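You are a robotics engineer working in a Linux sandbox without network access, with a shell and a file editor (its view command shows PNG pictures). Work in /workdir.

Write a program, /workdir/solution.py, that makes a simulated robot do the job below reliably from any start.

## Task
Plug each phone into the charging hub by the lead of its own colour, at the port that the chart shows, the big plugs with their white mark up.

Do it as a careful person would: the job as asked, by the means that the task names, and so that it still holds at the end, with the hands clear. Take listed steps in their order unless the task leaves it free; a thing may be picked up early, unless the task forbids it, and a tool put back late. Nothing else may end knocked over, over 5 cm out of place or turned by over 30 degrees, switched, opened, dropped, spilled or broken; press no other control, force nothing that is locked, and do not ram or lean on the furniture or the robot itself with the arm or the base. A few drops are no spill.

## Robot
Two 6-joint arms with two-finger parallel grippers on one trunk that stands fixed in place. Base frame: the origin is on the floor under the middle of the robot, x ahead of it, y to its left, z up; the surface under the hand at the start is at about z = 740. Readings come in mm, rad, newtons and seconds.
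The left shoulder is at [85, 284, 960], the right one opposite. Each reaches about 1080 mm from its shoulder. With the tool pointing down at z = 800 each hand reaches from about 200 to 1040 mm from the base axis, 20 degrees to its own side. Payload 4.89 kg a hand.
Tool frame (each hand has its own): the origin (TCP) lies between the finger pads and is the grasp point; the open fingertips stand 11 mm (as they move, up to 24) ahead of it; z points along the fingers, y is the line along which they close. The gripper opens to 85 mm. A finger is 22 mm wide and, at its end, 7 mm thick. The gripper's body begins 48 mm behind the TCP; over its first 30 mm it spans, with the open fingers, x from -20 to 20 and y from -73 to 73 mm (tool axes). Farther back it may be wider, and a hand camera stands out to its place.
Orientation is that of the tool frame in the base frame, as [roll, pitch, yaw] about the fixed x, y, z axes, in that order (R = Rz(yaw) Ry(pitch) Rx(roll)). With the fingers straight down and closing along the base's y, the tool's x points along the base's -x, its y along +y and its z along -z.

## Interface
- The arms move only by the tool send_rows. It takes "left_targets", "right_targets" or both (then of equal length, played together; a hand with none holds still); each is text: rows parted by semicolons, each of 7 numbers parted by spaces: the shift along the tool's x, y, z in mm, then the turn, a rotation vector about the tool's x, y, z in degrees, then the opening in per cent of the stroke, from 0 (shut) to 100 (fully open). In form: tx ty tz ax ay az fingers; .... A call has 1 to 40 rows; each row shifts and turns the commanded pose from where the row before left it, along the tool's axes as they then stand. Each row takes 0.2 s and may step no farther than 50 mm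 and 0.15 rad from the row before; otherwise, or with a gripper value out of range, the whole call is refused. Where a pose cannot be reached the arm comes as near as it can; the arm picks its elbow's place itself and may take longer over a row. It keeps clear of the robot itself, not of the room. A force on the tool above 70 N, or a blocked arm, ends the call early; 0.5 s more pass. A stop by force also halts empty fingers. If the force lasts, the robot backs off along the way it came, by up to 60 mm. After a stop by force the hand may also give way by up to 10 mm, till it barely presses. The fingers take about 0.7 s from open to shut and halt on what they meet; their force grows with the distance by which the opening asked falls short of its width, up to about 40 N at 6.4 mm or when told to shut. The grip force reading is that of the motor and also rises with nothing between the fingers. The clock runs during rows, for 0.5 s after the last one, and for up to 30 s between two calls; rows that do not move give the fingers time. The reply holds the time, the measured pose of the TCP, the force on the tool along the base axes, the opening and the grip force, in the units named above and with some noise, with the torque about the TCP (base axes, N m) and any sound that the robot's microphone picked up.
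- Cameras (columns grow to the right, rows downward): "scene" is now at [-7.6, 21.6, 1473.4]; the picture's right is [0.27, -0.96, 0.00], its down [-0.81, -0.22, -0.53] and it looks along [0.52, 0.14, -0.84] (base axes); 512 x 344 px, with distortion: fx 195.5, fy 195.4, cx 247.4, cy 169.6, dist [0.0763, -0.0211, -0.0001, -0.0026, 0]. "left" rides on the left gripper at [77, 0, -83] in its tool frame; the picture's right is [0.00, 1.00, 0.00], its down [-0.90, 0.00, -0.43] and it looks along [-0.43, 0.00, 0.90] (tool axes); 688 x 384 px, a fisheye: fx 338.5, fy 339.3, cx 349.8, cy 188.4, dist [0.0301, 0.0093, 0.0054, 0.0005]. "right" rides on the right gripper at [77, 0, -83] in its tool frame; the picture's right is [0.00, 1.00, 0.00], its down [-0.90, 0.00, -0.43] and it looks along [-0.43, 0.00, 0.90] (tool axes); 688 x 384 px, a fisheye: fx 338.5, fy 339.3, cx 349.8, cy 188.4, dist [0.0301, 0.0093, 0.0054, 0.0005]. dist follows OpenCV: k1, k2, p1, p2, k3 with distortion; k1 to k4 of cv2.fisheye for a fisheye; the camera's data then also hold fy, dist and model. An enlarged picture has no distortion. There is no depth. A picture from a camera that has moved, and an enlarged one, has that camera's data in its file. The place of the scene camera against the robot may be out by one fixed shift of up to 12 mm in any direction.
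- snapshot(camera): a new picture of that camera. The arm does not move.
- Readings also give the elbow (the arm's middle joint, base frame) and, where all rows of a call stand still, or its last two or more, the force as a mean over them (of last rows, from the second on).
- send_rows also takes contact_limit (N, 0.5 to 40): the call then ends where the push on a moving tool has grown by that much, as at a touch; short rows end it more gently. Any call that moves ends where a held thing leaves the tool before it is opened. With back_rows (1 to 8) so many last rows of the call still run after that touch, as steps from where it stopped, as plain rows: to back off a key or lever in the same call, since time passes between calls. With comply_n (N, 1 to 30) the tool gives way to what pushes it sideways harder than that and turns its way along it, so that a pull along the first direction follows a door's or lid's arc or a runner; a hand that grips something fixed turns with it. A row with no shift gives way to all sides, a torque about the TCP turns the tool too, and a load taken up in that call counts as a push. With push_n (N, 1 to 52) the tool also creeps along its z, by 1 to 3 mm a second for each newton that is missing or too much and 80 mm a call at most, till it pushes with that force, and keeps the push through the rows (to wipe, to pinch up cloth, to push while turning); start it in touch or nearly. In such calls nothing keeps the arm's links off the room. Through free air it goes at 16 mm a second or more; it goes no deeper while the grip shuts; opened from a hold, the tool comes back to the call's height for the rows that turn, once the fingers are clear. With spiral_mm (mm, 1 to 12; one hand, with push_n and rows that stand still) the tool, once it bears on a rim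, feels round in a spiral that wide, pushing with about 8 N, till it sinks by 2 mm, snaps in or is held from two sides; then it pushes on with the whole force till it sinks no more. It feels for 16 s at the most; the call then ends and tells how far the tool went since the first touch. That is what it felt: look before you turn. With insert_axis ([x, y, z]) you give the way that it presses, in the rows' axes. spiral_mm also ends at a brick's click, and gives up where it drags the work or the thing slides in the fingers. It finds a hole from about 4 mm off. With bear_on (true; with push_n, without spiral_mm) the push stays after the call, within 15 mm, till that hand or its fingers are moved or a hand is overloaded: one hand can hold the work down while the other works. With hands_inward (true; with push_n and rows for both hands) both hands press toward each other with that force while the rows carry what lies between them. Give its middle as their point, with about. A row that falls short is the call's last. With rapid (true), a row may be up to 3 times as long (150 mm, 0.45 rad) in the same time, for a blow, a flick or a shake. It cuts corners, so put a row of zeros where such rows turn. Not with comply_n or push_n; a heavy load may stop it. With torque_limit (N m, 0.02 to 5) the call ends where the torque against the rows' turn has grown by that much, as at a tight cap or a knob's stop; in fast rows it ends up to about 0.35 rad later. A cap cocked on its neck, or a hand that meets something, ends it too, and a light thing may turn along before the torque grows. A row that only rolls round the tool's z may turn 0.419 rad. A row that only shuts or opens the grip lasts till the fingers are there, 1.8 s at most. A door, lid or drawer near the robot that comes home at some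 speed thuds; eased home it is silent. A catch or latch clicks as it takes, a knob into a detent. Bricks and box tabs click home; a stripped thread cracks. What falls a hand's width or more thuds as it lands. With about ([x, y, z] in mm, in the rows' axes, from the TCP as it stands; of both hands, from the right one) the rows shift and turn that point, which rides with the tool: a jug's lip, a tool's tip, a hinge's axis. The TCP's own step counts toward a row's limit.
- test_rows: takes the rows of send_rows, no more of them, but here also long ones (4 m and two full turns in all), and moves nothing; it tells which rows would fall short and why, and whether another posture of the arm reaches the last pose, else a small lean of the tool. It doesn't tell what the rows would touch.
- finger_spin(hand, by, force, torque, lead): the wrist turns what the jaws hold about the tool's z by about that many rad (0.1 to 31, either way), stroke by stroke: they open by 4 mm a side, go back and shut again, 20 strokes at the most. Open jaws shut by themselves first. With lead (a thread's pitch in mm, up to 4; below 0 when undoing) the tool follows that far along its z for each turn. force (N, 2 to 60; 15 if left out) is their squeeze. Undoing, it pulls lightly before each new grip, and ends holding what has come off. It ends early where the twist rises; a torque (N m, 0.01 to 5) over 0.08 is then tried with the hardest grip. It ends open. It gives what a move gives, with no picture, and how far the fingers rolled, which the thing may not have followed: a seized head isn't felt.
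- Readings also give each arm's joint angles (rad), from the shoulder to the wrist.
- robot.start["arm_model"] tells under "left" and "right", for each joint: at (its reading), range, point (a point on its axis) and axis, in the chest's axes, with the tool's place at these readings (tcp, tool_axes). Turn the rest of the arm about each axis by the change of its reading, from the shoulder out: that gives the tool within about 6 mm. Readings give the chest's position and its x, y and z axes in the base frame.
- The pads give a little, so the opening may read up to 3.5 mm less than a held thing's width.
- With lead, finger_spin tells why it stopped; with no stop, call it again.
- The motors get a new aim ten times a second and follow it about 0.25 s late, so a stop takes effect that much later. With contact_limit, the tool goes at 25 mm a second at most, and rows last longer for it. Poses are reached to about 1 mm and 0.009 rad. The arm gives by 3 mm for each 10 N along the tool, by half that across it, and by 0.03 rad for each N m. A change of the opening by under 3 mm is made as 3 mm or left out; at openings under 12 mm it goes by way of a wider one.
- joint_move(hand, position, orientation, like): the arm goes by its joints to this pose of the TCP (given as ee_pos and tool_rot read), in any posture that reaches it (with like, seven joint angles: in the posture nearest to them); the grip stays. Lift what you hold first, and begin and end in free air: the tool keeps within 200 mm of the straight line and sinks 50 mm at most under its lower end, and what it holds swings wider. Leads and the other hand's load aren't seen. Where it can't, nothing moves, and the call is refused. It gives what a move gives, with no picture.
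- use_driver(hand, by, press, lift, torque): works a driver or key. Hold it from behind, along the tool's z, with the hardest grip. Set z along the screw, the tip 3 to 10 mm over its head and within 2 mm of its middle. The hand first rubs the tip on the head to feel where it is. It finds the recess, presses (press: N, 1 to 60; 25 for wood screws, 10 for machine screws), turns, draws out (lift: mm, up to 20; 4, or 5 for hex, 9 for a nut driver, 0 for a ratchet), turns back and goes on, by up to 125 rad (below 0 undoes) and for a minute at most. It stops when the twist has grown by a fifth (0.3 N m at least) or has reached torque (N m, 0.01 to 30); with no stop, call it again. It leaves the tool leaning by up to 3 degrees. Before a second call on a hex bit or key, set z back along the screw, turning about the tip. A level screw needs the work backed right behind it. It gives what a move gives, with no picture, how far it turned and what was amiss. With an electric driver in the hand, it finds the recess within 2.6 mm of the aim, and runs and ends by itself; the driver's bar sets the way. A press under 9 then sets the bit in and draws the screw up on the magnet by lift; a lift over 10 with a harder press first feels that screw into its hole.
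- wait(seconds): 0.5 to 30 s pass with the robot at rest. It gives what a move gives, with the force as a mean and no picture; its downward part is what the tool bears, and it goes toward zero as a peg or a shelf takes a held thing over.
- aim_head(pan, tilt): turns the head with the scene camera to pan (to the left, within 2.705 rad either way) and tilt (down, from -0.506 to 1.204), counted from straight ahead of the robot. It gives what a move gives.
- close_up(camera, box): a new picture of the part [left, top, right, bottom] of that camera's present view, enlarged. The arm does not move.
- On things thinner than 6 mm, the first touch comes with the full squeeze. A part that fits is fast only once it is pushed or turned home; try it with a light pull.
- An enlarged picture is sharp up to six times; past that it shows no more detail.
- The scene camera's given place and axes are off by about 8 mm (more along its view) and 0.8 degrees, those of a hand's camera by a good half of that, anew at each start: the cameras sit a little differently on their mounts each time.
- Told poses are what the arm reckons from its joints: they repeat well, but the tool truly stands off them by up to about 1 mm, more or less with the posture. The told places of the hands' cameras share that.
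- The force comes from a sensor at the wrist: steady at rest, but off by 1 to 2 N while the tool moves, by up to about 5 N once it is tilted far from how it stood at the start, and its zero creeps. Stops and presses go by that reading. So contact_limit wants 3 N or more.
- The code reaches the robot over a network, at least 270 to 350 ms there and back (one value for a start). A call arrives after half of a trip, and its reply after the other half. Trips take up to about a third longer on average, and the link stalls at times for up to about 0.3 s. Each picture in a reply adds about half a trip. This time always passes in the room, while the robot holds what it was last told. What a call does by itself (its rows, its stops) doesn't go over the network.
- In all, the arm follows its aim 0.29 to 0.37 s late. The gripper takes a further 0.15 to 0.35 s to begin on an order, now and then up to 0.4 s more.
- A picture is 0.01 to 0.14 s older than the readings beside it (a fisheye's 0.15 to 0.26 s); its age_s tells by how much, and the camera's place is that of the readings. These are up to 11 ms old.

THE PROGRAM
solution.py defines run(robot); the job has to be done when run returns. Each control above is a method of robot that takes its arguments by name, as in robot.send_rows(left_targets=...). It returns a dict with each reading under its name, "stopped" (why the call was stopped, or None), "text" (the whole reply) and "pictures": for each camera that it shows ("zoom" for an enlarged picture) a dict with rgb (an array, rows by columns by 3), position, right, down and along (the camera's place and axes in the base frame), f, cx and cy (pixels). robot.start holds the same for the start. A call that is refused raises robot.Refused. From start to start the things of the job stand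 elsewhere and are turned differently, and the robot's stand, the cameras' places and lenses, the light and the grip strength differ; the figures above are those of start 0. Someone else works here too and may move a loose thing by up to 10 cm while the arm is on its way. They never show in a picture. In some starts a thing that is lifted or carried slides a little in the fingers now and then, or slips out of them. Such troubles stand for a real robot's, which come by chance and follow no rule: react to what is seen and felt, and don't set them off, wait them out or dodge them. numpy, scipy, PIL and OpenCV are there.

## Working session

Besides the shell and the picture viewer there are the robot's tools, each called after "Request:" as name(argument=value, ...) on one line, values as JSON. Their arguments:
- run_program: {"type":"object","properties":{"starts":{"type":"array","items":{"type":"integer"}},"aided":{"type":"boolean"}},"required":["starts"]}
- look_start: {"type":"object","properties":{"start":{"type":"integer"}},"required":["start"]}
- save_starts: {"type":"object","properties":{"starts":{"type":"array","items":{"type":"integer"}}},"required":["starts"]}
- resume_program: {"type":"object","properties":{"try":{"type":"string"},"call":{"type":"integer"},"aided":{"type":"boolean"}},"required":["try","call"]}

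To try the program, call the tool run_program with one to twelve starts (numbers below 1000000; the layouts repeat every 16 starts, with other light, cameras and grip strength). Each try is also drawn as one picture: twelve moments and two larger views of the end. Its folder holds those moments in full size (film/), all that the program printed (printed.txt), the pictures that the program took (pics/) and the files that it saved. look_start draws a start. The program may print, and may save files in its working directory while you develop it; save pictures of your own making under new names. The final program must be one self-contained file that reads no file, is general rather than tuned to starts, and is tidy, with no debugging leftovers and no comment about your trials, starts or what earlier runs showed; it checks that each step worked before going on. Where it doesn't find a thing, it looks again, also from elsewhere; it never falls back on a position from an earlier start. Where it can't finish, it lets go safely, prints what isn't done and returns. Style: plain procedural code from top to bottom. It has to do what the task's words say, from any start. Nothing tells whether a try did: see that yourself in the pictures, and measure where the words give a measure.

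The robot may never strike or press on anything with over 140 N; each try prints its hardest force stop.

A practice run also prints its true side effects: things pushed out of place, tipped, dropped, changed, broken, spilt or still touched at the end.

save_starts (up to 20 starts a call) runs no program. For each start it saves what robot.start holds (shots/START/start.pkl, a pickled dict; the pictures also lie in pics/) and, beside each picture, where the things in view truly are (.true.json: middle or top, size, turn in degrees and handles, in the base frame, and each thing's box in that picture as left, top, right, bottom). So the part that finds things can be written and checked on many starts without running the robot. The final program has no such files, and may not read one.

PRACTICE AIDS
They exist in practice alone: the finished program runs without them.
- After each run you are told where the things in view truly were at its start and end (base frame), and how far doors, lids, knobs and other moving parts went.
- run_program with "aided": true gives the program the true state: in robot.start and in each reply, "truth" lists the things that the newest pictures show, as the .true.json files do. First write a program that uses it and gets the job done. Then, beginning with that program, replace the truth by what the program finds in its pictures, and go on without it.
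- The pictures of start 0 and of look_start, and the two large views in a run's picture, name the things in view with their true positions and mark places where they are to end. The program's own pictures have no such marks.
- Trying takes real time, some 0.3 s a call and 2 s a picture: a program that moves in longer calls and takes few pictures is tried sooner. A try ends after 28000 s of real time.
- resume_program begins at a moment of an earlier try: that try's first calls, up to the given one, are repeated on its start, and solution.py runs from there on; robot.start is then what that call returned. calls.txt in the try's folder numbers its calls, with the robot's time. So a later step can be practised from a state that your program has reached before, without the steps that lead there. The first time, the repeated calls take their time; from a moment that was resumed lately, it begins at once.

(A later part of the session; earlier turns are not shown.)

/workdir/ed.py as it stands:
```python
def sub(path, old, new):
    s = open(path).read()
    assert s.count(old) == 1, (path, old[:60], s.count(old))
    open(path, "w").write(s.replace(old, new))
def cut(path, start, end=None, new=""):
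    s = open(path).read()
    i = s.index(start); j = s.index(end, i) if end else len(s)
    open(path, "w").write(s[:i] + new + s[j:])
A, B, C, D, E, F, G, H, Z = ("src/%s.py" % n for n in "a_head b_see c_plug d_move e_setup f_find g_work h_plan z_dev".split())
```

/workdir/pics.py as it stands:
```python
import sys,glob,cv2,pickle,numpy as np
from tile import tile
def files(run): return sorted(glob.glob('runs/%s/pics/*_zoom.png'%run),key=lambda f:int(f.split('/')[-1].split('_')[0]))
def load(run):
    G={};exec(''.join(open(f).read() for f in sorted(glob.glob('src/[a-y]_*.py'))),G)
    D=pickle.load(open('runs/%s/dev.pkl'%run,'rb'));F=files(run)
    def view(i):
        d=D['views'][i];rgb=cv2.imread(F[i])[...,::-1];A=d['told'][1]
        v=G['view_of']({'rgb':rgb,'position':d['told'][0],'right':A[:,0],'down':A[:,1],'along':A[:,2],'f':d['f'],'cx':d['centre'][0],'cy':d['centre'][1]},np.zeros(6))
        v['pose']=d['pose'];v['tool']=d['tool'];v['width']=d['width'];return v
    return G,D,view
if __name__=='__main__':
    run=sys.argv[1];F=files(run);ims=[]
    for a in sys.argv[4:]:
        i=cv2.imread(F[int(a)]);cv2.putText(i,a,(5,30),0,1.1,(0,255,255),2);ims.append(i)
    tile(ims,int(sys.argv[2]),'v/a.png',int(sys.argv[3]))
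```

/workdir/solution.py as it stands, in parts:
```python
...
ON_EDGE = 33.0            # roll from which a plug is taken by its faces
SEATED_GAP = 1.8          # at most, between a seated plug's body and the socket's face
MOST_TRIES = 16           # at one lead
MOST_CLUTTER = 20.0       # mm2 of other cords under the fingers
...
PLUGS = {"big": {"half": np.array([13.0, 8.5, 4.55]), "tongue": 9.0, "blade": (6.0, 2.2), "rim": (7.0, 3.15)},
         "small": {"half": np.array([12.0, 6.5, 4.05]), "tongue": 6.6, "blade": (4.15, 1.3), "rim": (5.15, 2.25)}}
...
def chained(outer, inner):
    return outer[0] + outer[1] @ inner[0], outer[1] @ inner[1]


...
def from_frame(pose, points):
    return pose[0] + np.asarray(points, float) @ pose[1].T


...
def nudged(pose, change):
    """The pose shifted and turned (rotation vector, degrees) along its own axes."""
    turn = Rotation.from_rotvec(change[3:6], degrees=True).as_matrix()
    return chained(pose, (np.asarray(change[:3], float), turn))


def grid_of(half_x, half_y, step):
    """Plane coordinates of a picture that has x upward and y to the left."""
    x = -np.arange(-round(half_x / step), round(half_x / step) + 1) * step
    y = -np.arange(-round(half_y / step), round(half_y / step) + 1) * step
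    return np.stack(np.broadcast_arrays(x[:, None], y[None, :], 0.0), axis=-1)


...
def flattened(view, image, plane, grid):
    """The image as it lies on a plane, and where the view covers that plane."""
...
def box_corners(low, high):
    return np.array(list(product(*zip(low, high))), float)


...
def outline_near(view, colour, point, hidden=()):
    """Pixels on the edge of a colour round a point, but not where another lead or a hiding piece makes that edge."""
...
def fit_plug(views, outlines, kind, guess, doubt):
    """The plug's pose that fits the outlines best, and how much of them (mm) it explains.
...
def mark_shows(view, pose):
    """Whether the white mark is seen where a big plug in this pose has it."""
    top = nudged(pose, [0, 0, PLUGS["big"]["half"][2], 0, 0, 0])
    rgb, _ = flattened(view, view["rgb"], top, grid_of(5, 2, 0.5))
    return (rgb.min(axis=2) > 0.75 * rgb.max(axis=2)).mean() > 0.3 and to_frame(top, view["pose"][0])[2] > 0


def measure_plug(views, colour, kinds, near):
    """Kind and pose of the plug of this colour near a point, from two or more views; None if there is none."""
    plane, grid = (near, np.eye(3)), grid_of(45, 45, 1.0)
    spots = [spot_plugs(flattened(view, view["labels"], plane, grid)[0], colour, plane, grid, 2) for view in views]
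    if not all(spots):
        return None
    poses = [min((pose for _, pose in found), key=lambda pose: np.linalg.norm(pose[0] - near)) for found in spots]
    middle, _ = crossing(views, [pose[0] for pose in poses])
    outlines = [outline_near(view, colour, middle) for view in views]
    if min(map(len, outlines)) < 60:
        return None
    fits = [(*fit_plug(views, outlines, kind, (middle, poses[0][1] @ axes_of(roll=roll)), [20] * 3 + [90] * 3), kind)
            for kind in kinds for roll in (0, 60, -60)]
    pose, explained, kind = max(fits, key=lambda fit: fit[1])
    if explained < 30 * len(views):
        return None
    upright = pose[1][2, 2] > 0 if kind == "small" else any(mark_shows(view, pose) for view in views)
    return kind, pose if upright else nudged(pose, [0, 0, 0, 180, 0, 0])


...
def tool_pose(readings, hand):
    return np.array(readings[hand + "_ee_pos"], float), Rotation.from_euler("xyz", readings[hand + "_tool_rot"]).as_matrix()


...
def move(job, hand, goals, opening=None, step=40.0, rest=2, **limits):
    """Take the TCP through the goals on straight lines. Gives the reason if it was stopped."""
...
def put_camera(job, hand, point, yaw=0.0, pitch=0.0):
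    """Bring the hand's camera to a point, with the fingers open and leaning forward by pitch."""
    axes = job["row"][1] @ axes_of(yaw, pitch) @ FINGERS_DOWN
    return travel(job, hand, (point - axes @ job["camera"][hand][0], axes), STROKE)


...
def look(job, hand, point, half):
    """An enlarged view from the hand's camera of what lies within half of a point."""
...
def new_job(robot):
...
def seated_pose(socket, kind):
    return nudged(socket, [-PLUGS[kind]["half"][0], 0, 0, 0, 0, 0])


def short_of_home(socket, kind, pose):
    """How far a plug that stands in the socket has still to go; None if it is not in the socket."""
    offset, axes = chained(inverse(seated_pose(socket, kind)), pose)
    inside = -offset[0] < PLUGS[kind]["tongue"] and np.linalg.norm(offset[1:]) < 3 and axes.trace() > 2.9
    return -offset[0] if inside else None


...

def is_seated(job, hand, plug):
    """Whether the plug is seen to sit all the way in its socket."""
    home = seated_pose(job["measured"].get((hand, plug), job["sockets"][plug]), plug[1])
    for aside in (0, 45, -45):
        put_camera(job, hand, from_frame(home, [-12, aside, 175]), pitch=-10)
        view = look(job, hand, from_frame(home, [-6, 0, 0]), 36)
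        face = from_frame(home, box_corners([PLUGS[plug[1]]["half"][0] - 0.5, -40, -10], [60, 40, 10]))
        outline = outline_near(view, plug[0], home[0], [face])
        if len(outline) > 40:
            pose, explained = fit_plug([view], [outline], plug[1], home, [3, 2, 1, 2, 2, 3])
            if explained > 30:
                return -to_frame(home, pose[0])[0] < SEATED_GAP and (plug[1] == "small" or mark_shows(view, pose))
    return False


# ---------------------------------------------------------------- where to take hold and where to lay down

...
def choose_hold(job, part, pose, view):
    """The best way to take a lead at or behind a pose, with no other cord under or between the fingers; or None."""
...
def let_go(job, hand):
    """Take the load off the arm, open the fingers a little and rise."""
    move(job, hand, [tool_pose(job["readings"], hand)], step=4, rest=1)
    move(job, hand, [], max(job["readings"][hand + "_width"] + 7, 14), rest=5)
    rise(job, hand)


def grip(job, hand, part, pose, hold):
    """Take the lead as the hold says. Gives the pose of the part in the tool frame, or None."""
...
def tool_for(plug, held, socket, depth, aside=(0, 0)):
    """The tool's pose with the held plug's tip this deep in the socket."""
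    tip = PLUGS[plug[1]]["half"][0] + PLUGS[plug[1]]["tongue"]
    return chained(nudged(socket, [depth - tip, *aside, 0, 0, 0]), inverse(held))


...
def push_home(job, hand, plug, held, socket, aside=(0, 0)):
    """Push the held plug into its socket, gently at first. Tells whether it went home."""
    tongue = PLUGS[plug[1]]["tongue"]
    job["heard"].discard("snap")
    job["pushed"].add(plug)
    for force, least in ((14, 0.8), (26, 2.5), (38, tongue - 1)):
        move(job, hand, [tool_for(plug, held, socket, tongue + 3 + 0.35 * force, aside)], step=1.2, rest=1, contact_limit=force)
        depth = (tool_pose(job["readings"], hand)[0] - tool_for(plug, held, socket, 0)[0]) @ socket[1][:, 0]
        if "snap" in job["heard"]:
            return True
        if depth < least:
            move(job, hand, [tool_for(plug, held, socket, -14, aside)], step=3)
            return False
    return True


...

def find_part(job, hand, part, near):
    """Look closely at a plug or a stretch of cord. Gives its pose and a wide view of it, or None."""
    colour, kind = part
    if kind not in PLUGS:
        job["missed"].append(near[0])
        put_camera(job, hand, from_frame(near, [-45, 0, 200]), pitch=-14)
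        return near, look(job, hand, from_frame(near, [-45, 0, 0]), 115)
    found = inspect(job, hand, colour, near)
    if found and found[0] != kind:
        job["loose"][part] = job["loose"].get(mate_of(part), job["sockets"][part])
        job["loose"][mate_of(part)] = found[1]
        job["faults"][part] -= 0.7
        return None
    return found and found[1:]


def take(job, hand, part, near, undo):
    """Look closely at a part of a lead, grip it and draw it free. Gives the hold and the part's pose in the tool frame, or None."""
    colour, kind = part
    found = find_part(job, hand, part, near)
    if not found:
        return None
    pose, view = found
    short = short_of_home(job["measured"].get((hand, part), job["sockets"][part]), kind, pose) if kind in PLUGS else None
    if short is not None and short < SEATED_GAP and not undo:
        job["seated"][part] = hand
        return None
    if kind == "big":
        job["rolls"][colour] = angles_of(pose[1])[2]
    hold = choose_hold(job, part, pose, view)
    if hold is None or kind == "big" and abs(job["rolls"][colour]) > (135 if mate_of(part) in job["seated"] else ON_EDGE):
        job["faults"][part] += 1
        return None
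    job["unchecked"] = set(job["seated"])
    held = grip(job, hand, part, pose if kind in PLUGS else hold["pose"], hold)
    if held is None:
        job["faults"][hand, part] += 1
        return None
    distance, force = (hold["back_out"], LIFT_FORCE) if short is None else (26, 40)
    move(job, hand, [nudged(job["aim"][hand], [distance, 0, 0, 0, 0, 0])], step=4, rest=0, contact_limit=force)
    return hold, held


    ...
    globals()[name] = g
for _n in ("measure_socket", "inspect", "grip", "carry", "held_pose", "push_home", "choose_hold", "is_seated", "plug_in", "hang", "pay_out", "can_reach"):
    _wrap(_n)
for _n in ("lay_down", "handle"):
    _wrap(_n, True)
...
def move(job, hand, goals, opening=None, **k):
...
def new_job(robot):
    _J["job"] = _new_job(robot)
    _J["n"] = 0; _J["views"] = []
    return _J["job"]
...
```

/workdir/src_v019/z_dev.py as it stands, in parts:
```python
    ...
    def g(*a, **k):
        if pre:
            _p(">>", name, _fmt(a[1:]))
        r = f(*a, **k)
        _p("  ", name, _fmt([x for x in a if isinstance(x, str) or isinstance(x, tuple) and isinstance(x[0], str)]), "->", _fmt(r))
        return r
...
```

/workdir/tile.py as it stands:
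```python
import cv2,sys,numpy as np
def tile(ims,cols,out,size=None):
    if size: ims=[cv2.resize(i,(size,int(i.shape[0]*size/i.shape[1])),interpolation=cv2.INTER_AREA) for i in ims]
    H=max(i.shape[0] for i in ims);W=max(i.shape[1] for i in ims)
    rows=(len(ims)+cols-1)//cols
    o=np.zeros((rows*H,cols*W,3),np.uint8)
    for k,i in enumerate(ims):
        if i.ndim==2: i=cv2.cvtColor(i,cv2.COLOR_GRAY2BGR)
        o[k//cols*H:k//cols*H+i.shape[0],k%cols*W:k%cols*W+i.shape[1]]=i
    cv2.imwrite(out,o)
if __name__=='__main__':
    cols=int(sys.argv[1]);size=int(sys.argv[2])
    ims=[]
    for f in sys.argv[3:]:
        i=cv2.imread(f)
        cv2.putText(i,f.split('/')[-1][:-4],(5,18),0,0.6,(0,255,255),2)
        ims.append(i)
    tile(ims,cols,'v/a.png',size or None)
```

```bash
cd /workdir && tail -45 runs/022_start68/dev.txt | cut -c1-200 | grep -v survey; tail -28 runs/022_start90/dev.txt | cut -c1-200 | grep -v survey
```

```text
 888.5        pic 120
 888.5    measure_socket (right (blue small)) -> <[  -1.1 -148.9   31.9] [ 0.6 -0.   0. ]>
 891.4        pic 121
 891.4        pic 122
 894.7        pic 123
 894.7    inspect (right blue) -> (small <[-224.6 -136.4    4.1] [-87.2  -0.5  -0.1]> {..})
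 894.7    choose_hold ((blue small)) -> {pose:<[-224.7 -133.9    4.2] [-87.2  -0.5   0. ]>, opening:20.01, depth:6.56, width:13.00, turn:0, back:2.50, ready:True, clutter:0.00, back_out:0.00}
 894.7    can_reach (right) -> True
 901.5        pic 124
 906.5        mv r [-225.  -134.5   24.1] err [-0.3 -0.1  2.4] F [-0.3  0.   0.6] w 20.5 3.5 stopped in row 6 (right hand): limit 
 910.7        mv r [-224.8 -134.3   24.9] err  F [0.4 0.1 0. ] w 13.1 None  
 910.7    grip (right (blue small)) -> <[-2.6  0.  20.5] [ 0. -0.  0.]>
 924.4    carry (right) -> None
 924.4        pic 125
 924.4    held_pose (right (blue small)) -> <[-1.9 -1.  20.8] [0.  0.3 0. ]>
 926.9        mv r [ -24.2 -148.2   52.6] err [ 0.4 -0.3 -0.5] F [ 0.4 -0.4 -0.2] w 12.9 None  
 930.6        mv r [ -19.  -147.9   53.1] err [-11.9  -0.3  -0.3] F [ 0.9 -0.7 -0.2] w 12.9 14 stopped in row 9 (right hand): limit 
 934.2        mv r [ -14.2 -148.2   52.9] err [-11.3  -0.6  -0.5] F [-2.4 -0.6 -0.3] w 12.9 26 stopped in row 13 (right hand): limit ['heard: snap']
 934.2    push_home (right (blue small)) -> True
 934.2    plug_in (right (blue small)) -> True
 942.9        pic 126
 942.9    is_seated (right (blue small)) -> True
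 942.9    handle ((blue small)) -> right
 946.0        pic 127
 946.0    is_seated (right (purple small)) -> True
 948.8        pic 128
 948.8    is_seated (right (orange small)) -> True
 952.0        pic 129
 952.0    is_seated (right (purple big)) -> True
 954.3        pic 130
 954.3    is_seated (right (yellow big)) -> True
 956.7        pic 131
 956.7    is_seated (right (orange big)) -> True
 959.7        pic 132
 959.7    is_seated (right (yellow small)) -> True
 969.8        pic 133
 969.8    is_seated (left (red big)) -> True
 972.1        pic 134
 972.1    is_seated (left (blue big)) -> True
 975.3        pic 135
 975.3    is_seated (left (red small)) -> True
 983.4        pic 136
 983.4        pic 137
 983.4        pic 138
1278.9        mv r [ -13.  -331.1   52.1] err [-7.4  0.9 -0.3] F [-0.3  0.1 -2.8] w 12.8 14 stopped in row 13 (right hand): limit ['heard: snap']
1278.9    push_home (right (purple small)) -> True
1278.9    plug_in (right (purple small)) -> True
1287.5        pic 172
1287.5    is_seated (right (purple small)) -> True
1287.5    handle ((purple small)) -> right
1290.2        pic 173
1290.2    is_seated (right (orange small)) -> True
1293.5        pic 174
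1293.5    is_seated (right (yellow big)) -> True
1296.0        pic 175
1296.0    is_seated (right (red big)) -> True
1298.7        pic 176
1298.7    is_seated (right (yellow small)) -> True
1309.6        pic 177
1309.6    is_seated (left (blue small)) -> True
1312.1        pic 178
1312.1    is_seated (left (purple big)) -> True
1314.6        pic 179
1314.6    is_seated (left (orange big)) -> True
1317.1        pic 180
1317.1    is_seated (left (blue big)) -> True
1320.2        pic 181
1320.2    is_seated (left (red small)) -> True
1328.6        pic 182
1328.6        pic 183
1328.6        pic 184
```

```bash
cd /workdir && awk '$1>650 && $1<705' runs/022_start68/dev.txt | cut -c1-220 | grep -v survey; grep -n "red big" runs/022_start90/dev.txt | cut -c1-150; cat > t15.py <<'EOF'
import pics,cv2,numpy as np,sys,re
from tile import tile
ims=[]
def seat(run,i,plug):
    G,D,view=pics.load(run); g=G.get
    v=view(i); hand=D['views'][i]['cam']
    home=g('seated_pose')(D['measured'].get((hand,plug),D['sockets'][plug]),plug[1])
    face=g('from_frame')(home,g('box_corners')([G['PLUGS'][plug[1]]['half'][0]-0.5,-40,-10],[60,40,10]))
    o=g('outline_near')(v,plug[0],home[0],[face])
    pose,ex=g('fit_plug')([v],[o],plug[1],home,[3,2,1,2,2,3])
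    rel=g('chained')(g('inverse')(home),pose)
    return rel[0],np.array(g('angles_of')(rel[1])),ex,v
if __name__=='__main__':
  np.set_printoptions(precision=2,suppress=True)
  for run,plug in (('022_start68',('purple','big')),('022_start90',('red','big'))):
    L=open('runs/%s/dev.txt'%run).read().splitlines()
    for a,b in zip(L,L[1:]):
        if 'is_seated' in b and '(%s %s)'%plug in b:
            i=int(a.split()[-1]); r=seat(run,i,plug); print(run,i,r[:3])
            im=np.uint8(np.clip(r[3]['rgb'][...,::-1],0,1)*255).copy(); cv2.putText(im,'%s %d'%(run,i),(5,30),0,.9,(0,255,255),2); ims.append(im)
  tile(ims,3,'v/a.png',520)
EOF
python3 t15.py
```

```text
 661.8    hang (right) -> True
 672.3    pay_out (right) -> True
 684.4    carry (right) -> None
 684.4        pic 92
 684.4    held_pose (right (purple big)) -> <[-1.6 -1.  20.1] [0.  1.8 0. ]>
 686.9        mv r [-27.3 -69.9  52.3] err [-0.7  0.  -0.4] F [ 0.4 -0.5 -0.3] w 16.8 None  
 691.3        mv r [-15.8 -70.2  52.4] err [-9.1 -0.3 -0.5] F [ 6.   0.3 -2.3] w 16.8 14 stopped in row 12 (right hand): limit ['heard: snap']
 691.3    push_home (right (purple big)) -> True
 691.3    plug_in (right (purple big)) -> True
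 700.5        pic 93
 700.5    is_seated (right (purple big)) -> True
 700.5    handle ((purple big)) -> right
 704.3        pic 94
 704.3        pic 95
 704.3        pic 96
 704.3 >> handle ((purple small) <[-172.  -344.     4.5] [-69.4  -0.    0. ]>)
 704.3    can_reach (right) -> True
23:  73.3 >> handle ((red big) <[-110.    50.     4.5] [-30.  -0.   0.]>)
28:  84.8    measure_socket (right (red big)) -> <[-0.  36.5 31.6] [ 0. -0.  0.]>
33:  91.0    choose_hold ((red big)) -> {pose:<[-111.8   50.9    4.8] [-28.8  -2.5  -0. ]>, opening:24.01, depth:7.06, width:17.00, turn:0, back:2.00,
38: 105.6    grip (right (red big)) -> <[-1.6 -0.  20. ] [ 0. -0.  0.]>
44: 152.9    held_pose (right (red big)) -> <[-1.7  0.7 19.9] [0.  0.2 0. ]>
47: 160.2    push_home (right (red big)) -> True
48: 160.2    plug_in (right (red big)) -> True
50: 168.5    is_seated (right (red big)) -> True
51: 168.5    handle ((red big)) -> right
183: 549.9    is_seated (right (red big)) -> True
474:1296.0    is_seated (right (red big)) -> True
022_start68 93 (array([-0.95, -0.74, -0.15]), array([0.93, 0.17, 0.15]), 132.13663249824617)
022_start68 129 (array([-1.13, -1.35,  0.13]), array([2.66, 0.19, 0.14]), 133.60200161031975)
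022_start90 26 (array([-0.1 , -0.02, -0.05]), array([ 0.46, -0.05, -0.24]), 135.85041111294544)
022_start90 71 (array([-0.72,  1.04, -0.11]), array([-4.35,  0.09, -0.05]), 133.1062283511153)
022_start90 175 (array([-1.  ,  1.14, -0.19]), array([-4.43,  0.49, -0.06]), 133.59886648721778)
```

View /workdir/v/a.png

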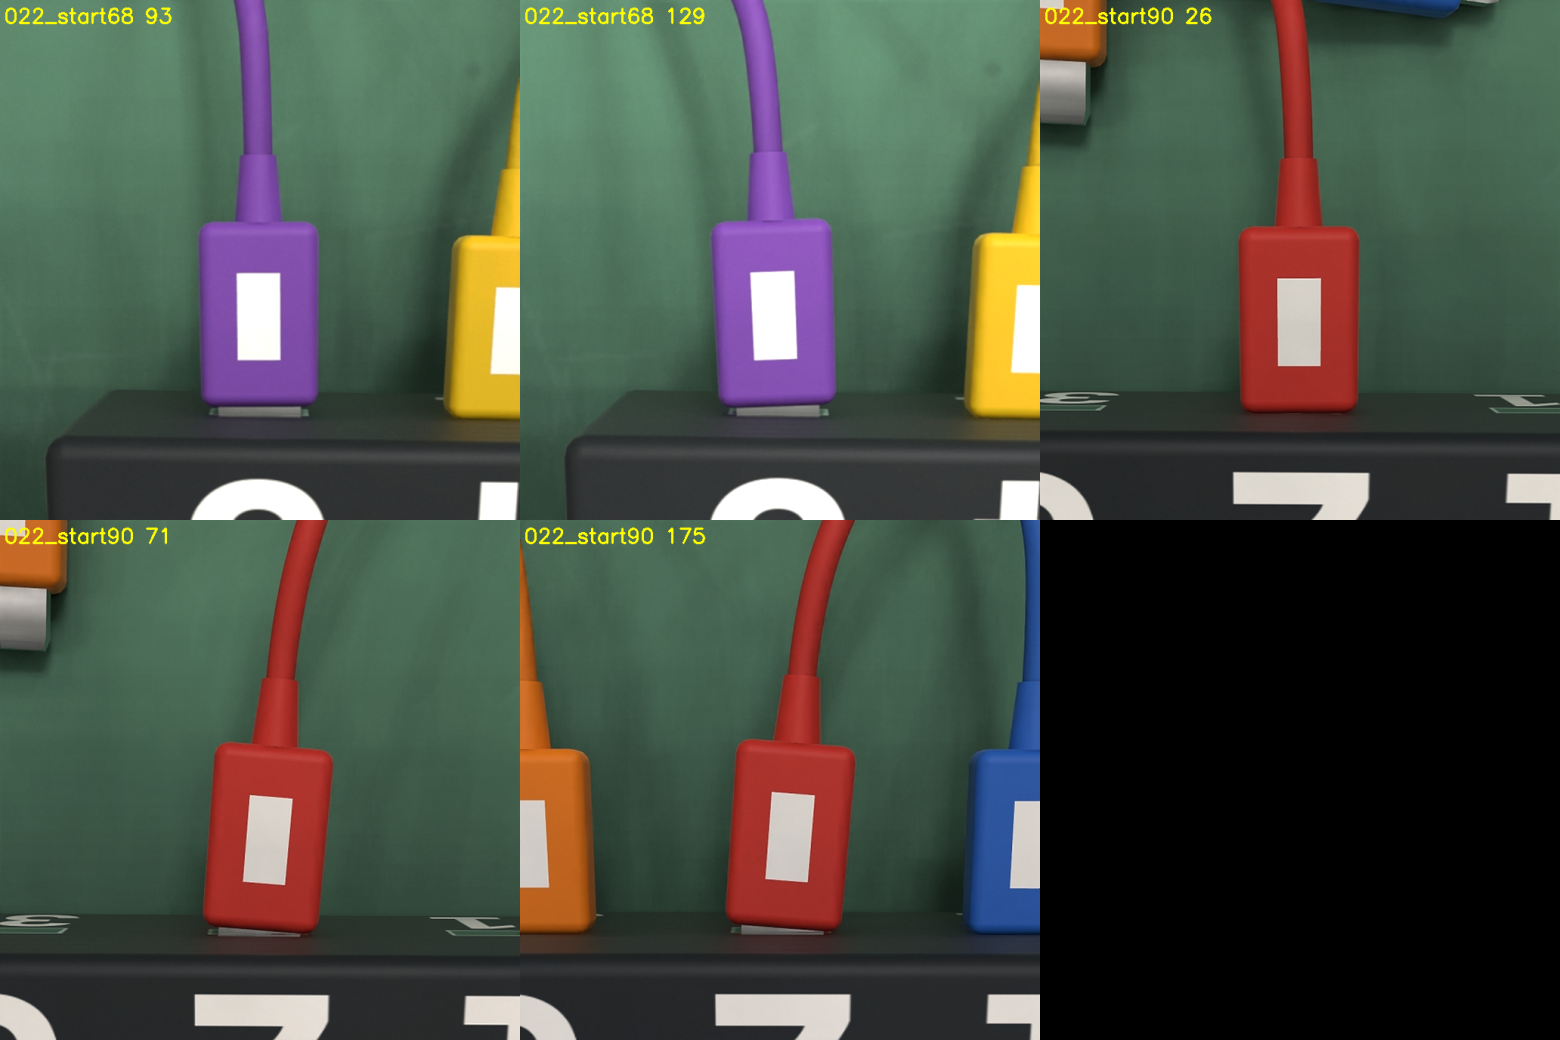

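```bash
cd /workdir && cat > t16.py <<'EOF'
import pics,cv2,numpy as np,sys,re,glob,pickle
from multiprocessing import Pool
def one(run):
    G,D,view=pics.load(run); g=G.get; out=[]
    L=open('runs/%s/dev.txt'%run).read().splitlines(); last=None; seen=set()
    for a,b in zip(L,L[1:]):
        if 'snap' in b and ' mv ' in b: last=b
        m=re.search(r'is_seated \((\w+) \((\w+) (\w+)\)\) -> True',b)
        if m:
            hand,plug=m[1],(m[2],m[3]); i=int(a.split()[-1]); v=view(i)
            home=g('seated_pose')(D['measured'].get((hand,plug),D['sockets'][plug]),plug[1])
            face=g('from_frame')(home,g('box_corners')([G['PLUGS'][plug[1]]['half'][0]-0.5,-40,-10],[60,40,10]))
            o=g('outline_near')(v,plug[0],home[0],[face])
            pose,ex=g('fit_plug')([v],[o],plug[1],home,[3,2,1,2,2,3])
            rel=g('chained')(g('inverse')(home),pose)
            F=float(re.search(r'F \[ *(\S+)',last)[1]); lim=re.search(r'w \S+ (\d+)',last)[1]
            out.append((run,i,plug,plug not in seen,-rel[0][0],rel[0][1],g('angles_of')(rel[1])[0],F,lim,ex)); seen.add(plug)
    return out
if __name__=='__main__':
    runs=[r.split('/')[1] for r in sorted(glob.glob('runs/%s_*'%sys.argv[1]))]
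    R=sum(Pool(4).map(one,runs),[]); pickle.dump(R,open('v/seat.pkl','wb'))
    np.set_printoptions(precision=2,suppress=True,linewidth=150)
    for kind in ('big','small'):
      for first in (True,False):
        a=np.array([[r[4],r[5],r[6],r[7],r[9]] for r in R if r[2][1]==kind and r[3]==first]); print(kind,first,len(a)); print(np.percentile(a,[0,5,25,50,75,95,100],axis=0).T)
    for r in sorted(R,key=lambda r:-r[4])[:14]: print(r[:4],np.array(r[4:8]),r[8])
EOF
nproc; python3 t16.py 022; grep -h "heard" runs/0*/dev.txt | sed 's/.*\[.heard/heard/' | sort | uniq -c | sort -rn | head -20
```

```text
2
big True 60
[[ -0.97  -0.72  -0.49  -0.31  -0.06   0.19   0.95]
 [ -0.74  -0.42  -0.24  -0.09   0.11   0.33   0.52]
 [ -0.47  -0.32  -0.1    0.05   0.17   0.47   0.93]
 [ -5.2   -4.91  -3.9   -2.8   -1.45   0.3    6.  ]
 [106.99 107.69 132.19 133.51 134.1  135.12 135.85]]
big False 63
[[ -0.85  -0.6   -0.42  -0.22  -0.11   0.7    1.13]
 [ -1.35  -0.6   -0.28   0.04   0.17   0.59   1.14]
 [ -4.43  -1.22  -0.45   0.1    0.39   0.78   2.66]
 [ -4.9   -4.9   -2.9   -1.5   -0.7   -0.2   -0.2 ]
 [106.66 107.09 132.16 133.43 134.09 135.07 135.57]]
small True 60
[[-0.84 -0.7  -0.36 -0.19 -0.03  0.23  0.54]
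 [-0.66 -0.42 -0.15  0.03  0.18  0.39  0.46]
 [-0.79 -0.42 -0.25 -0.16  0.14  0.64  0.81]
 [-5.3  -4.41 -3.05 -1.9  -1.1  -0.5  -0.2 ]
 [38.27 65.37 82.73 84.04 84.81 85.43 85.66]]
small False 50
[[-0.78 -0.65 -0.4  -0.21 -0.01  0.15  0.19]
 [-0.76 -0.43 -0.17 -0.05  0.18  0.41  0.46]
 [-2.16 -1.43 -0.61 -0.17  0.65  1.3   2.2 ]
 [-4.9  -4.9  -2.88 -1.5  -0.7  -0.2  -0.2 ]
 [67.03 67.33 82.69 83.73 84.45 85.03 85.5 ]]
('022_start68', 129, ('purple', 'big'), False) [ 1.13 -1.35  2.66 -2.4 ] 26
('022_start90', 175, ('red', 'big'), False) [ 1.    1.14 -4.43 -0.3 ] 14
('022_start68', 130, ('yellow', 'big'), False) [ 0.97  0.08 -0.47 -2.4 ] 26
('022_start68', 93, ('purple', 'big'), True) [ 0.95 -0.74  0.93  6.  ] 14
('022_start68', 71, ('yellow', 'big'), True) [ 0.93 -0.14  0.12 -3.1 ] 26
('022_start90', 71, ('red', 'big'), False) [ 0.72  1.04 -4.35 -1.7 ] 26
('022_start35', 134, ('red', 'small'), True) [ 0.54 -0.52  0.28 -0.7 ] 14
('022_start80', 180, ('yellow', 'big'), False) [ 0.51  0.6  -0.64 -4.9 ] 26
('022_start80', 174, ('red', 'big'), False) [ 0.45  0.25 -0.32 -4.9 ] 26
('022_start80', 101, ('yellow', 'big'), True) [ 0.35  0.28  0.01 -3.7 ] 26
('022_start30', 134, ('orange', 'big'), False) [ 0.34 -0.11  0.54 -2.9 ] 14
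('022_start90', 174, ('yellow', 'big'), False) [ 0.26  0.64 -0.56 -0.3 ] 14
('022_start80', 172, ('red', 'small'), True) [ 0.25  0.05 -0.18 -4.9 ] 26
('022_start39', 149, ('blue', 'big'), False) [ 0.24 -0.14  0.41 -1.5 ] 26
    542 heard: snap']
     33 heard: pop']
      6 heard: thud']
      2 heard: thud, thud, thud']
      1 heard: pop, thud']
```

```bash
cd /workdir && cat > t17.py <<'EOF'
import pics,cv2,numpy as np,sys,re,glob,pickle
from multiprocessing import Pool
from tile import tile
def one(run):
    G,D,view=pics.load(run); g=G.get; out=[]
    L=open('runs/%s/dev.txt'%run).read().splitlines()
    for a,b in zip(L,L[1:]):
        m=re.search(r'is_seated \((\w+) \((\w+) (\w+)\)\) -> True',b)
        if m:
            hand,plug=m[1],(m[2],m[3]); i=int(a.split()[-1]); v=view(i); P=G['PLUGS'][plug[1]]
            home=g('seated_pose')(D['measured'].get((hand,plug),D['sockets'][plug]),plug[1])
            face=g('from_frame')(home,g('box_corners')([P['half'][0]-0.5,-40,-10],[60,40,10]))
            o=g('outline_near')(v,plug[0],home[0],[face])
            pose,ex=g('fit_plug')([v],[o],plug[1],home,[3,2,1,2,2,3])
            rgb,_=g('flattened')(v,v['rgb'],g('nudged')(pose,[P['half'][0],0,P['blade'][1],0,0,0]),g('grid_of')(5,10,0.1))
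            out.append((run,i,plug,rgb))
    return out
if __name__=='__main__':
    runs=[r.split('/')[1] for r in sorted(glob.glob('runs/%s_*'%sys.argv[1]))]
    R=sum(Pool(2).map(one,runs),[]); pickle.dump(R,open('v/strips.pkl','wb'))
    ims=[]
    for r in R:
        if r[0][-2:] in ('68','90','85','80','43'):
            im=np.uint8(np.clip(r[3][...,::-1],0,1)*255).copy(); cv2.putText(im,'%s %d'%(r[0][-2:],r[1]),(2,96),0,.45,(255,255,255),1); ims.append(im)
    tile(ims,9,'v/a.png',200)
EOF
python3 t17.py 022
```

```text
(no output)
```

View /workdir/v/a.png

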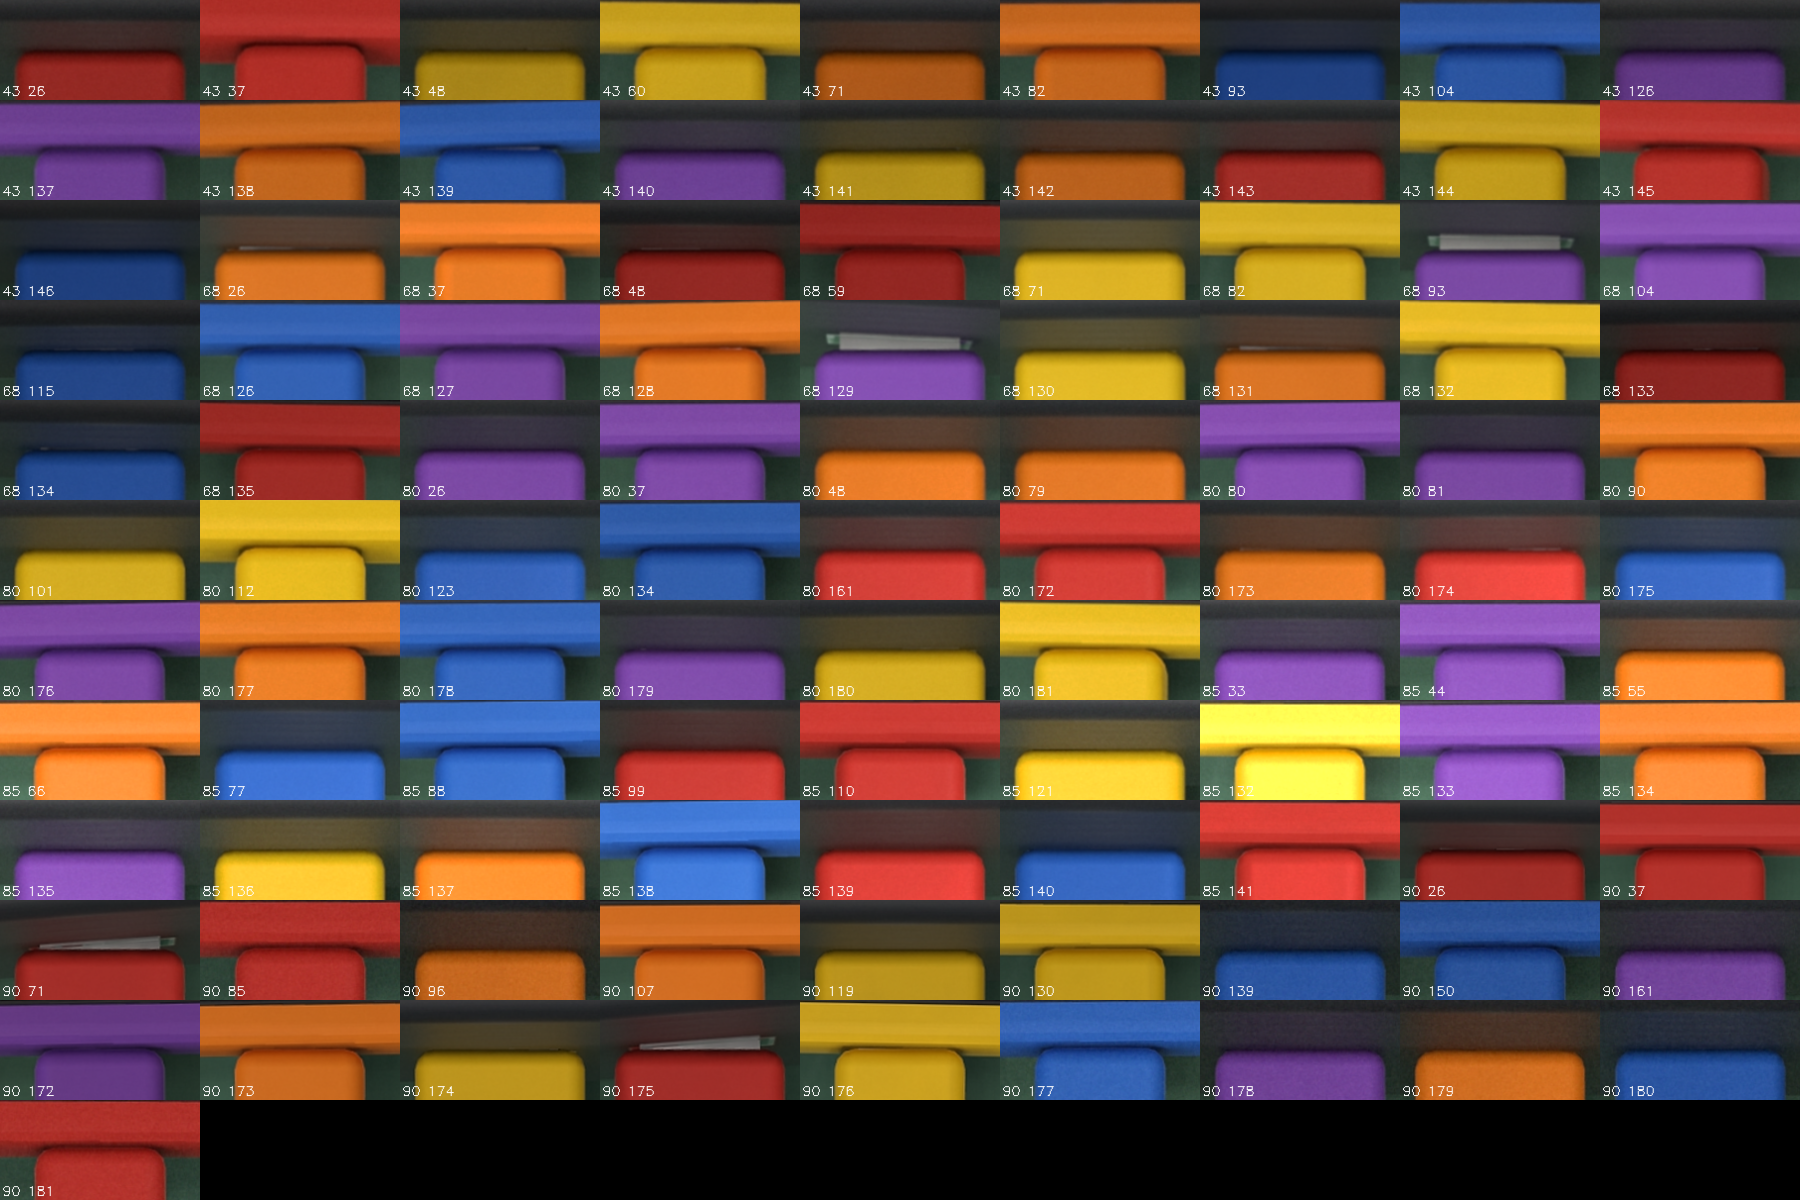

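```bash
cd /workdir && grep -h "snap" runs/0*/dev.txt | grep -o "w [0-9.]* [0-9]* " | awk '{print ($2>15?"big":"small"), $3}' | sort | uniq -c; cat > t18.py <<'EOF'
import pickle,numpy as np
R=pickle.load(open('v/strips.pkl','rb')); out=[]
for run,i,plug,rgb in R:
    h=int((6 if plug[1]=='big' else 4.15)*10)
    s=rgb[10:52,100-h:100+h+1]; lo=s.min(axis=2)
    m=(lo>0.65*s.max(axis=2))&(lo>np.median(lo[:10])+0.1)
    out.append((m.sum(axis=0).mean()*0.1,run[-2:],i,plug))
for o in sorted(out)[::-1][:12]: print('%.2f'%o[0],o[1:])
EOF
python3 t18.py
```

```text
      1 big 12
     86 big 14
      3 big 18
    185 big 26
      3 big 38
     87 small 14
      2 small 18
    169 small 26
      6 small 38
1.39 ('68', 93, ('purple', 'big'))
1.36 ('68', 129, ('purple', 'big'))
0.90 ('90', 175, ('red', 'big'))
0.80 ('90', 71, ('red', 'big'))
0.46 ('44', 124, ('blue', 'big'))
0.44 ('44', 142, ('blue', 'big'))
0.23 ('34', 127, ('orange', 'small'))
0.11 ('34', 132, ('red', 'big'))
0.10 ('34', 128, ('blue', 'small'))
0.08 ('34', 129, ('purple', 'big'))
0.05 ('68', 131, ('orange', 'big'))
0.02 ('34', 133, ('blue', 'big'))
```

```bash
cd /workdir && cat > e1.py <<'EOF'
from ed import *
sub(A, '''SEATED_GAP = 1.8          # at most, between a seated plug's body and the socket's face
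''', '''FLUSH_GAP = 0.3           # between a plug's body and the socket's face, from which it is pushed again
SEATED_GAP = 1.5          # at most, for a plug that goes no farther
''')
sub(C, '''def measure_plug(''', '''def bare_tongue(view, kind, pose):
    """How much (mm) of the grey tongue is seen between the body of a plug and its socket."""
    half, blade = PLUGS[kind]["half"], PLUGS[kind]["blade"]
    rgb, _ = flattened(view, view["rgb"], nudged(pose, [half[0] + 2, 0, blade[1], 0, 0, 0]), grid_of(2, blade[0], 0.1))
    grey = rgb.min(axis=2)
    return 0.1 * ((grey > 0.65 * rgb.max(axis=2)) & (grey > np.median(grey[:10]) + 0.1)).sum(axis=0).mean()


def measure_plug(''')
cut(F, "def is_seated(", "# ---------------------------------------------------------------- where", '''def socket_of(job, hand, plug):
    return job["measured"].get((hand, plug), job["sockets"][plug])


def see_in_socket(job, hand, plug):
    """The pose of a plug that is seen in its socket, and by how much it stands out; or None."""
    (colour, kind), socket = plug, socket_of(job, hand, plug)
    home = seated_pose(socket, kind)
    face = from_frame(socket, box_corners([-0.5, -40, -10], [50, 40, 10]))
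    for aside in (0, 45, -45):
        put_camera(job, hand, from_frame(home, [-12, aside, 175]), pitch=-10)
        view = look(job, hand, from_frame(home, [-6, 0, 0]), 36)
        outline = outline_near(view, colour, home[0], [face])
        pose, explained = fit_plug([view], [outline], kind, home, [3, 2, 1, 2, 2, 3]) if len(outline) > 40 else (None, 0)
        if explained > 30:
            short = short_of_home(socket, kind, pose)
            if short is None or kind == "big" and not mark_shows(view, pose):
                return None
            return pose, max(bare_tongue(view, kind, pose), short - 1.2)
    return None


''')
sub(G, '''        if "snap" in job["heard"]:
            return True
''', '''        if "snap" in job["heard"] and socket[1][:, 0] @ job["readings"][hand + "_ft_force"] < 1:
            return True
''')
sub(G, '''def find_part(''', '''def press_home(job, hand, plug, pose):
    """Take a plug that stands a little out of its socket, straighten it and push it in."""
    hold = choose_hold(job, plug, pose, look(job, hand, from_frame(pose, [-45, 0, 0]), 115))
    held = hold and hold["ready"] and grip(job, hand, plug, pose, hold)
    if held:
        size = PLUGS[plug[1]]
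        mouth = from_frame(chained(tool_pose(job["readings"], hand), held), [size["half"][0], 0, 0]), job["sockets"][plug][1]
        move(job, hand, [tool_for(plug, held, mouth, size["tongue"] + depth) for depth in (0, 14)], step=1.2, contact_limit=32)
        let_go(job, hand)


def is_seated(job, hand, plug):
    """Whether a plug is seen to sit in its socket. One that stands a little out is pushed home."""
    seen = see_in_socket(job, hand, plug)
    for _ in range(2):
        if seen and seen[1] > FLUSH_GAP:
            press_home(job, hand, plug, seen[0])
            seen = see_in_socket(job, hand, plug)
    return bool(seen) and seen[1] < SEATED_GAP


def find_part(''')
sub(G, '''job["measured"].get((hand, part), job["sockets"][part])''', '''socket_of(job, hand, part)''')
sub(Z, '''"is_seated", "plug_in"''', '''"is_seated", "see_in_socket", "plug_in"''')
sub(Z, '''for _n in ("lay_down", "handle"):''', '''for _n in ("lay_down", "handle", "press_home"):''')
EOF
python3 e1.py; cat > x5.py <<'EOF'

# ================= experiment: check all seated plugs of a resumed try
def _run(robot):
    job = new_job(robot)
    n = "68" if abs(robot.start["time"] - 990) < 60 else "90"
    D = _pickle.load(open("/workdir/runs/022_start%s/dev.pkl" % n, "rb"))
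    for k in ("row", "sockets", "mount", "measured", "camera"):
        job[k] = D[k]
    job["robot"].start["pictures"].update({k: v for k, v in _pickle.load(open("/workdir/shots/%s/start.pkl" % n, "rb"))["pictures"].items()})
    for plug in job["sockets"]:
        job["seated"][plug] = "right"
    for plug in ([("purple", "big")] if n == "68" else [("red", "big")]):
        print(plug, is_seated(job, "right", plug))
EOF
cat src/[a-z]_*.py x5.py > solution.py; tail -3 runs/022_start68/calls.txt | cut -c1-150; tail -3 runs/022_start90/calls.txt | cut -c1-150; cat steps.py
```

```text
427 984.4 s close_up
428 985.1 s close_up
429 989.4 s send_rows
595 1329.5 s close_up
596 1330.1 s close_up
597 1334.8 s send_rows
import sys,re
def num(s): return " ".join("%d"%round(float(x)) for x in re.findall(r"-?\d+\.?\d*",s))
for run in sys.argv[1].split(","):
    lo=float(sys.argv[2]) if len(sys.argv)>2 else 0; hi=float(sys.argv[3]) if len(sys.argv)>3 else 1e9
    print("==",run); cur=None; sv=0
    out=[]
    for l in open("runs/%s/dev.txt"%run):
        m=re.match(r"\s*([\d.]+) (.*)",l)
        if not m: out.append([0,l.rstrip()]); continue
        t=float(m[1]); s=m[2].strip()
        if s.startswith("survey"): sv=s.split()[1]
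        elif s.startswith(">> handle"):
            m=re.search(r"\(\((\w+) (\w+)\) <\[(.*?)\] \[(.*?)\]",s); cur=[t,"%d m%s %s.%s [%s %s]"%(t,sv,m[1][:3],m[2][0],num(m[3]).rsplit(" ",1)[0],num(m[4]).split()[0])]; out.append(cur)
        elif cur is None: continue
        elif s.startswith("inspect"):
            m=re.search(r"\((\w)\w+ \w+\) -> (None|\((\w)\w+ <\[(.*?)\] \[(.*?)\])",s)
            cur[1]+=" %s:"%m[1].upper()+("NOTSEEN" if m[2]=="None" else "%s z%s %s"%(m[3],num(m[4]).split()[2],num(m[5])))
        elif s.startswith("measure_socket") and s.endswith("None"): cur[1]+=" NOSOCKET"
        elif s.startswith("choose_hold"):
            m=re.search(r"turn:([-\d.]+), back:([-\d.]+), ready:(\w)\w+, clutter:([\d.]+), back_out:([\d.]+)",s)
            cur[1]+=" NOHOLD" if not m else " h(b%d%s%s%s%s)"%(float(m[2])," rdy"*(m[3]=="T")," t%d"%float(m[1])*(float(m[1])!=0)," c%d"%float(m[4])*(float(m[4])>0)," bo%d"%float(m[5])*(float(m[5])>0))
        elif s.startswith("grip") and s.endswith("None"): cur[1]+=" NOGRIP"
        elif s.startswith("expect"): m=re.search(r"<\[(.*?)\] \[(.*?)\]",s); cur[1]+=" far[%s %s]"%(num(m[1]).rsplit(" ",1)[0],num(m[2]).split()[0])
        elif s.startswith("hang") and s.endswith("False"): cur[1]+=" NOHANG"
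        elif s.startswith("pay_out") and s.endswith("False"): cur[1]+=" NOPAY"
        elif s.startswith("held_pose") and s.endswith("None"): cur[1]+=" NOHELD"
        elif s.startswith("push_home"): cur[1]+=" push"+s.split()[-1][0]
        elif s.startswith("carry") and not s.endswith("None"): cur[1]+=" CARRYSTOP"
        elif s.startswith(">> lay_down"): m=re.findall(r"<\[(.*?)\] \[(.*?)\]",s)[-1]; cur[1]+=" lay[%s %s]"%(num(m[0]).rsplit(" ",1)[0],num(m[1]).split()[0])
        elif s.startswith("is_seated"):
            m=re.search(r"\((\w+) (\w+)\)\) -> (\w+)",s); me=cur[1].split()[2]=="%s.%s"%(m[1][:3],m[2][0])
            if m[3]=="False": cur[1]+=" UNSEATED(%s.%s)"%(m[1][:3],m[2][0])
            elif me: cur[1]+=" IN"
        elif s.startswith("mv") and " 7.0 " in s and "limit" in s: cur[1]+=" LIFTSTOP"
        elif s.startswith("mv") and "stopped" in s and "limit" not in s: cur[1]+=" STOP(%s)"%s[s.index("stopped")+24:][:40]
        for w in ("pop","thud"):
            if "heard" in s and w in s and cur: cur[1]+=" "+w.upper()
    for t,s in out:
        if lo<=t<=hi or t==0: print(s)
```

```bash
cd /workdir && python3 - <<'EOF'
from ed import *
sub('steps.py','''        elif s.startswith("is_seated"):''','''        elif s.startswith(">> press_home"): cur[1]+=" PRESS"+re.search(r"\\(\\w+ \\w+\\)",s)[0]
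        elif s.startswith("is_seated"):''')
EOF
```

```text
(no output)
```

Request:
resume_program(try="022_start68", call=429)

```text
start 68: the program crashed; ended at 990 s after 0 calls; force stops 0; side effects: none; picture: runs/023_start68/film.png
truly, at the start (base frame, mm): red lead middle [334.0, 161.0, 742.0]; big red plug middle [452.0, 141.0, 744.0], turned -122.0 degrees; small red plug middle [404.0, 64.0, 744.0], turned -122.0 degrees; yellow lead middle [379.0, -277.0, 742.0]; big yellow plug middle [498.0, -295.0, 744.0], turned -121.0 degrees; small yellow plug middle [451.0, -372.0, 744.0], turned -121.0 degrees; blue lead middle [315.0, 306.0, 742.0]; big blue plug middle [433.0, 288.0, 744.0], turned -120.0 degrees; small blue plug middle [387.0, 211.0, 744.0], turned -120.0 degrees; orange lead middle [282.0, -33.0, 744.0]; big orange plug middle [427.0, -1.0, 744.0], turned -94.0 degrees; small orange plug middle [336.0, -142.0, 745.0], turned -120.0 degrees; purple lead middle [284.0, -126.0, 742.0]; big purple plug middle [371.0, -40.0, 744.0], turned -70.0 degrees; small purple plug middle [403.0, -135.0, 744.0], turned -70.0 degrees
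truly, at the end (base frame, mm): red lead middle [431.0, 144.0, 770.0]; big red plug middle [517.0, 36.0, 772.0], turned -91.0 degrees; small red plug middle [517.0, 240.0, 772.0], turned -89.0 degrees; yellow lead middle [437.0, 51.0, 759.0]; big yellow plug middle [517.0, -36.0, 772.0], turned -90.0 degrees; small yellow plug middle [517.0, 150.0, 772.0], turned -89.0 degrees; blue lead middle [419.0, -38.0, 757.0]; big blue plug middle [517.0, 72.0, 772.0], turned -89.0 degrees; small blue plug middle [517.0, -150.0, 772.0], turned -90.0 degrees; orange lead middle [422.0, -121.0, 754.0]; big orange plug middle [517.0, 0.0, 772.0], turned -89.0 degrees; small orange plug middle [517.0, -240.0, 772.0], turned -91.0 degrees; purple lead middle [426.0, -200.0, 756.0]; big purple plug middle [515.0, -73.0, 772.0], turned -87.0 degrees; small purple plug middle [517.0, -330.0, 772.0], turned -90.0 degrees; boxed phone middle [385.0, -667.0, 748.0], turned 0.0 degrees
Traceback (most recent call last):
  File "solution.py", line 1550, in run
    _run(robot)
    ~~~~^^^^^^^
  File "solution.py", line 1561, in _run
    job = new_job(robot)
  File "solution.py", line 1504, in new_job
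    _J["job"] = _new_job(robot)
                ~~~~~~~~^^^^^^^
  File "solution.py", line 713, in new_job
    "camera": {hand: chained(inverse(tool_pose(start, hand)), camera_pose(start["pictures"][hand])) for hand in HANDS},
                                                                          ~~~~~~~~~~~~~~~~~^^^^^^
KeyError: 'left'

Traceback (most recent call last):
  File "solution.py", line 1553, in run
    job = _J["job"]
          ~~^^^^^^^
KeyError: 'job'
```

Request:
resume_program(try="022_start90", call=597)

```text
start 90: the program crashed; ended at 1335 s after 0 calls; force stops 0; side effects: none; picture: runs/024_start90/film.png
truly, at the start (base frame, mm): red lead middle [298.0, 113.0, 744.0]; big red plug middle [420.0, 100.0, 745.0], turned -119.0 degrees; small red plug middle [365.0, 12.0, 745.0], turned -121.0 degrees; yellow lead middle [260.0, -218.0, 742.0]; big yellow plug middle [380.0, -213.0, 744.0], turned -110.0 degrees; small yellow plug middle [349.0, -298.0, 744.0], turned -110.0 degrees; blue lead middle [351.0, 182.0, 743.0]; big blue plug middle [411.0, 285.0, 744.0], turned -52.0 degrees; small blue plug middle [466.0, 214.0, 744.0], turned -52.0 degrees; orange lead middle [353.0, 6.0, 742.0]; big orange plug middle [465.0, 47.0, 744.0], turned -92.0 degrees; small orange plug middle [462.0, -43.0, 744.0], turned -92.0 degrees; purple lead middle [282.0, -113.0, 742.0]; big purple plug middle [391.0, -63.0, 744.0], turned -87.0 degrees; small purple plug middle [395.0, -153.0, 744.0], turned -87.0 degrees
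truly, at the end (base frame, mm): red lead middle [434.0, 185.0, 761.0]; big red plug middle [516.0, 87.0, 772.0], turned -94.0 degrees; small red plug middle [517.0, 290.0, 772.0], turned -90.0 degrees; yellow lead middle [437.0, 98.0, 758.0]; big yellow plug middle [517.0, 14.0, 772.0], turned -91.0 degrees; small yellow plug middle [517.0, 200.0, 772.0], turned -89.0 degrees; blue lead middle [419.0, 13.0, 756.0]; big blue plug middle [517.0, 122.0, 772.0], turned -90.0 degrees; small blue plug middle [517.0, -100.0, 772.0], turned -90.0 degrees; orange lead middle [423.0, -69.0, 754.0]; big orange plug middle [517.0, 50.0, 772.0], turned -90.0 degrees; small orange plug middle [517.0, -190.0, 772.0], turned -91.0 degrees; purple lead middle [426.0, -150.0, 758.0]; big purple plug middle [517.0, -22.0, 772.0], turned -90.0 degrees; small purple plug middle [517.0, -280.0, 772.0], turned -91.0 degrees; boxed phone middle [385.0, -617.0, 748.0], turned 0.0 degrees
Traceback (most recent call last):
  File "solution.py", line 1550, in run
    _run(robot)
    ~~~~^^^^^^^
  File "solution.py", line 1561, in _run
    job = new_job(robot)
  File "solution.py", line 1504, in new_job
    _J["job"] = _new_job(robot)
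                ~~~~~~~~^^^^^^^
  File "solution.py", line 713, in new_job
    "camera": {hand: chained(inverse(tool_pose(start, hand)), camera_pose(start["pictures"][hand])) for hand in HANDS},
                                                                          ~~~~~~~~~~~~~~~~~^^^^^^
KeyError: 'left'

Traceback (most recent call last):
  File "solution.py", line 1553, in run
    job = _J["job"]
          ~~^^^^^^^
KeyError: 'job'
```

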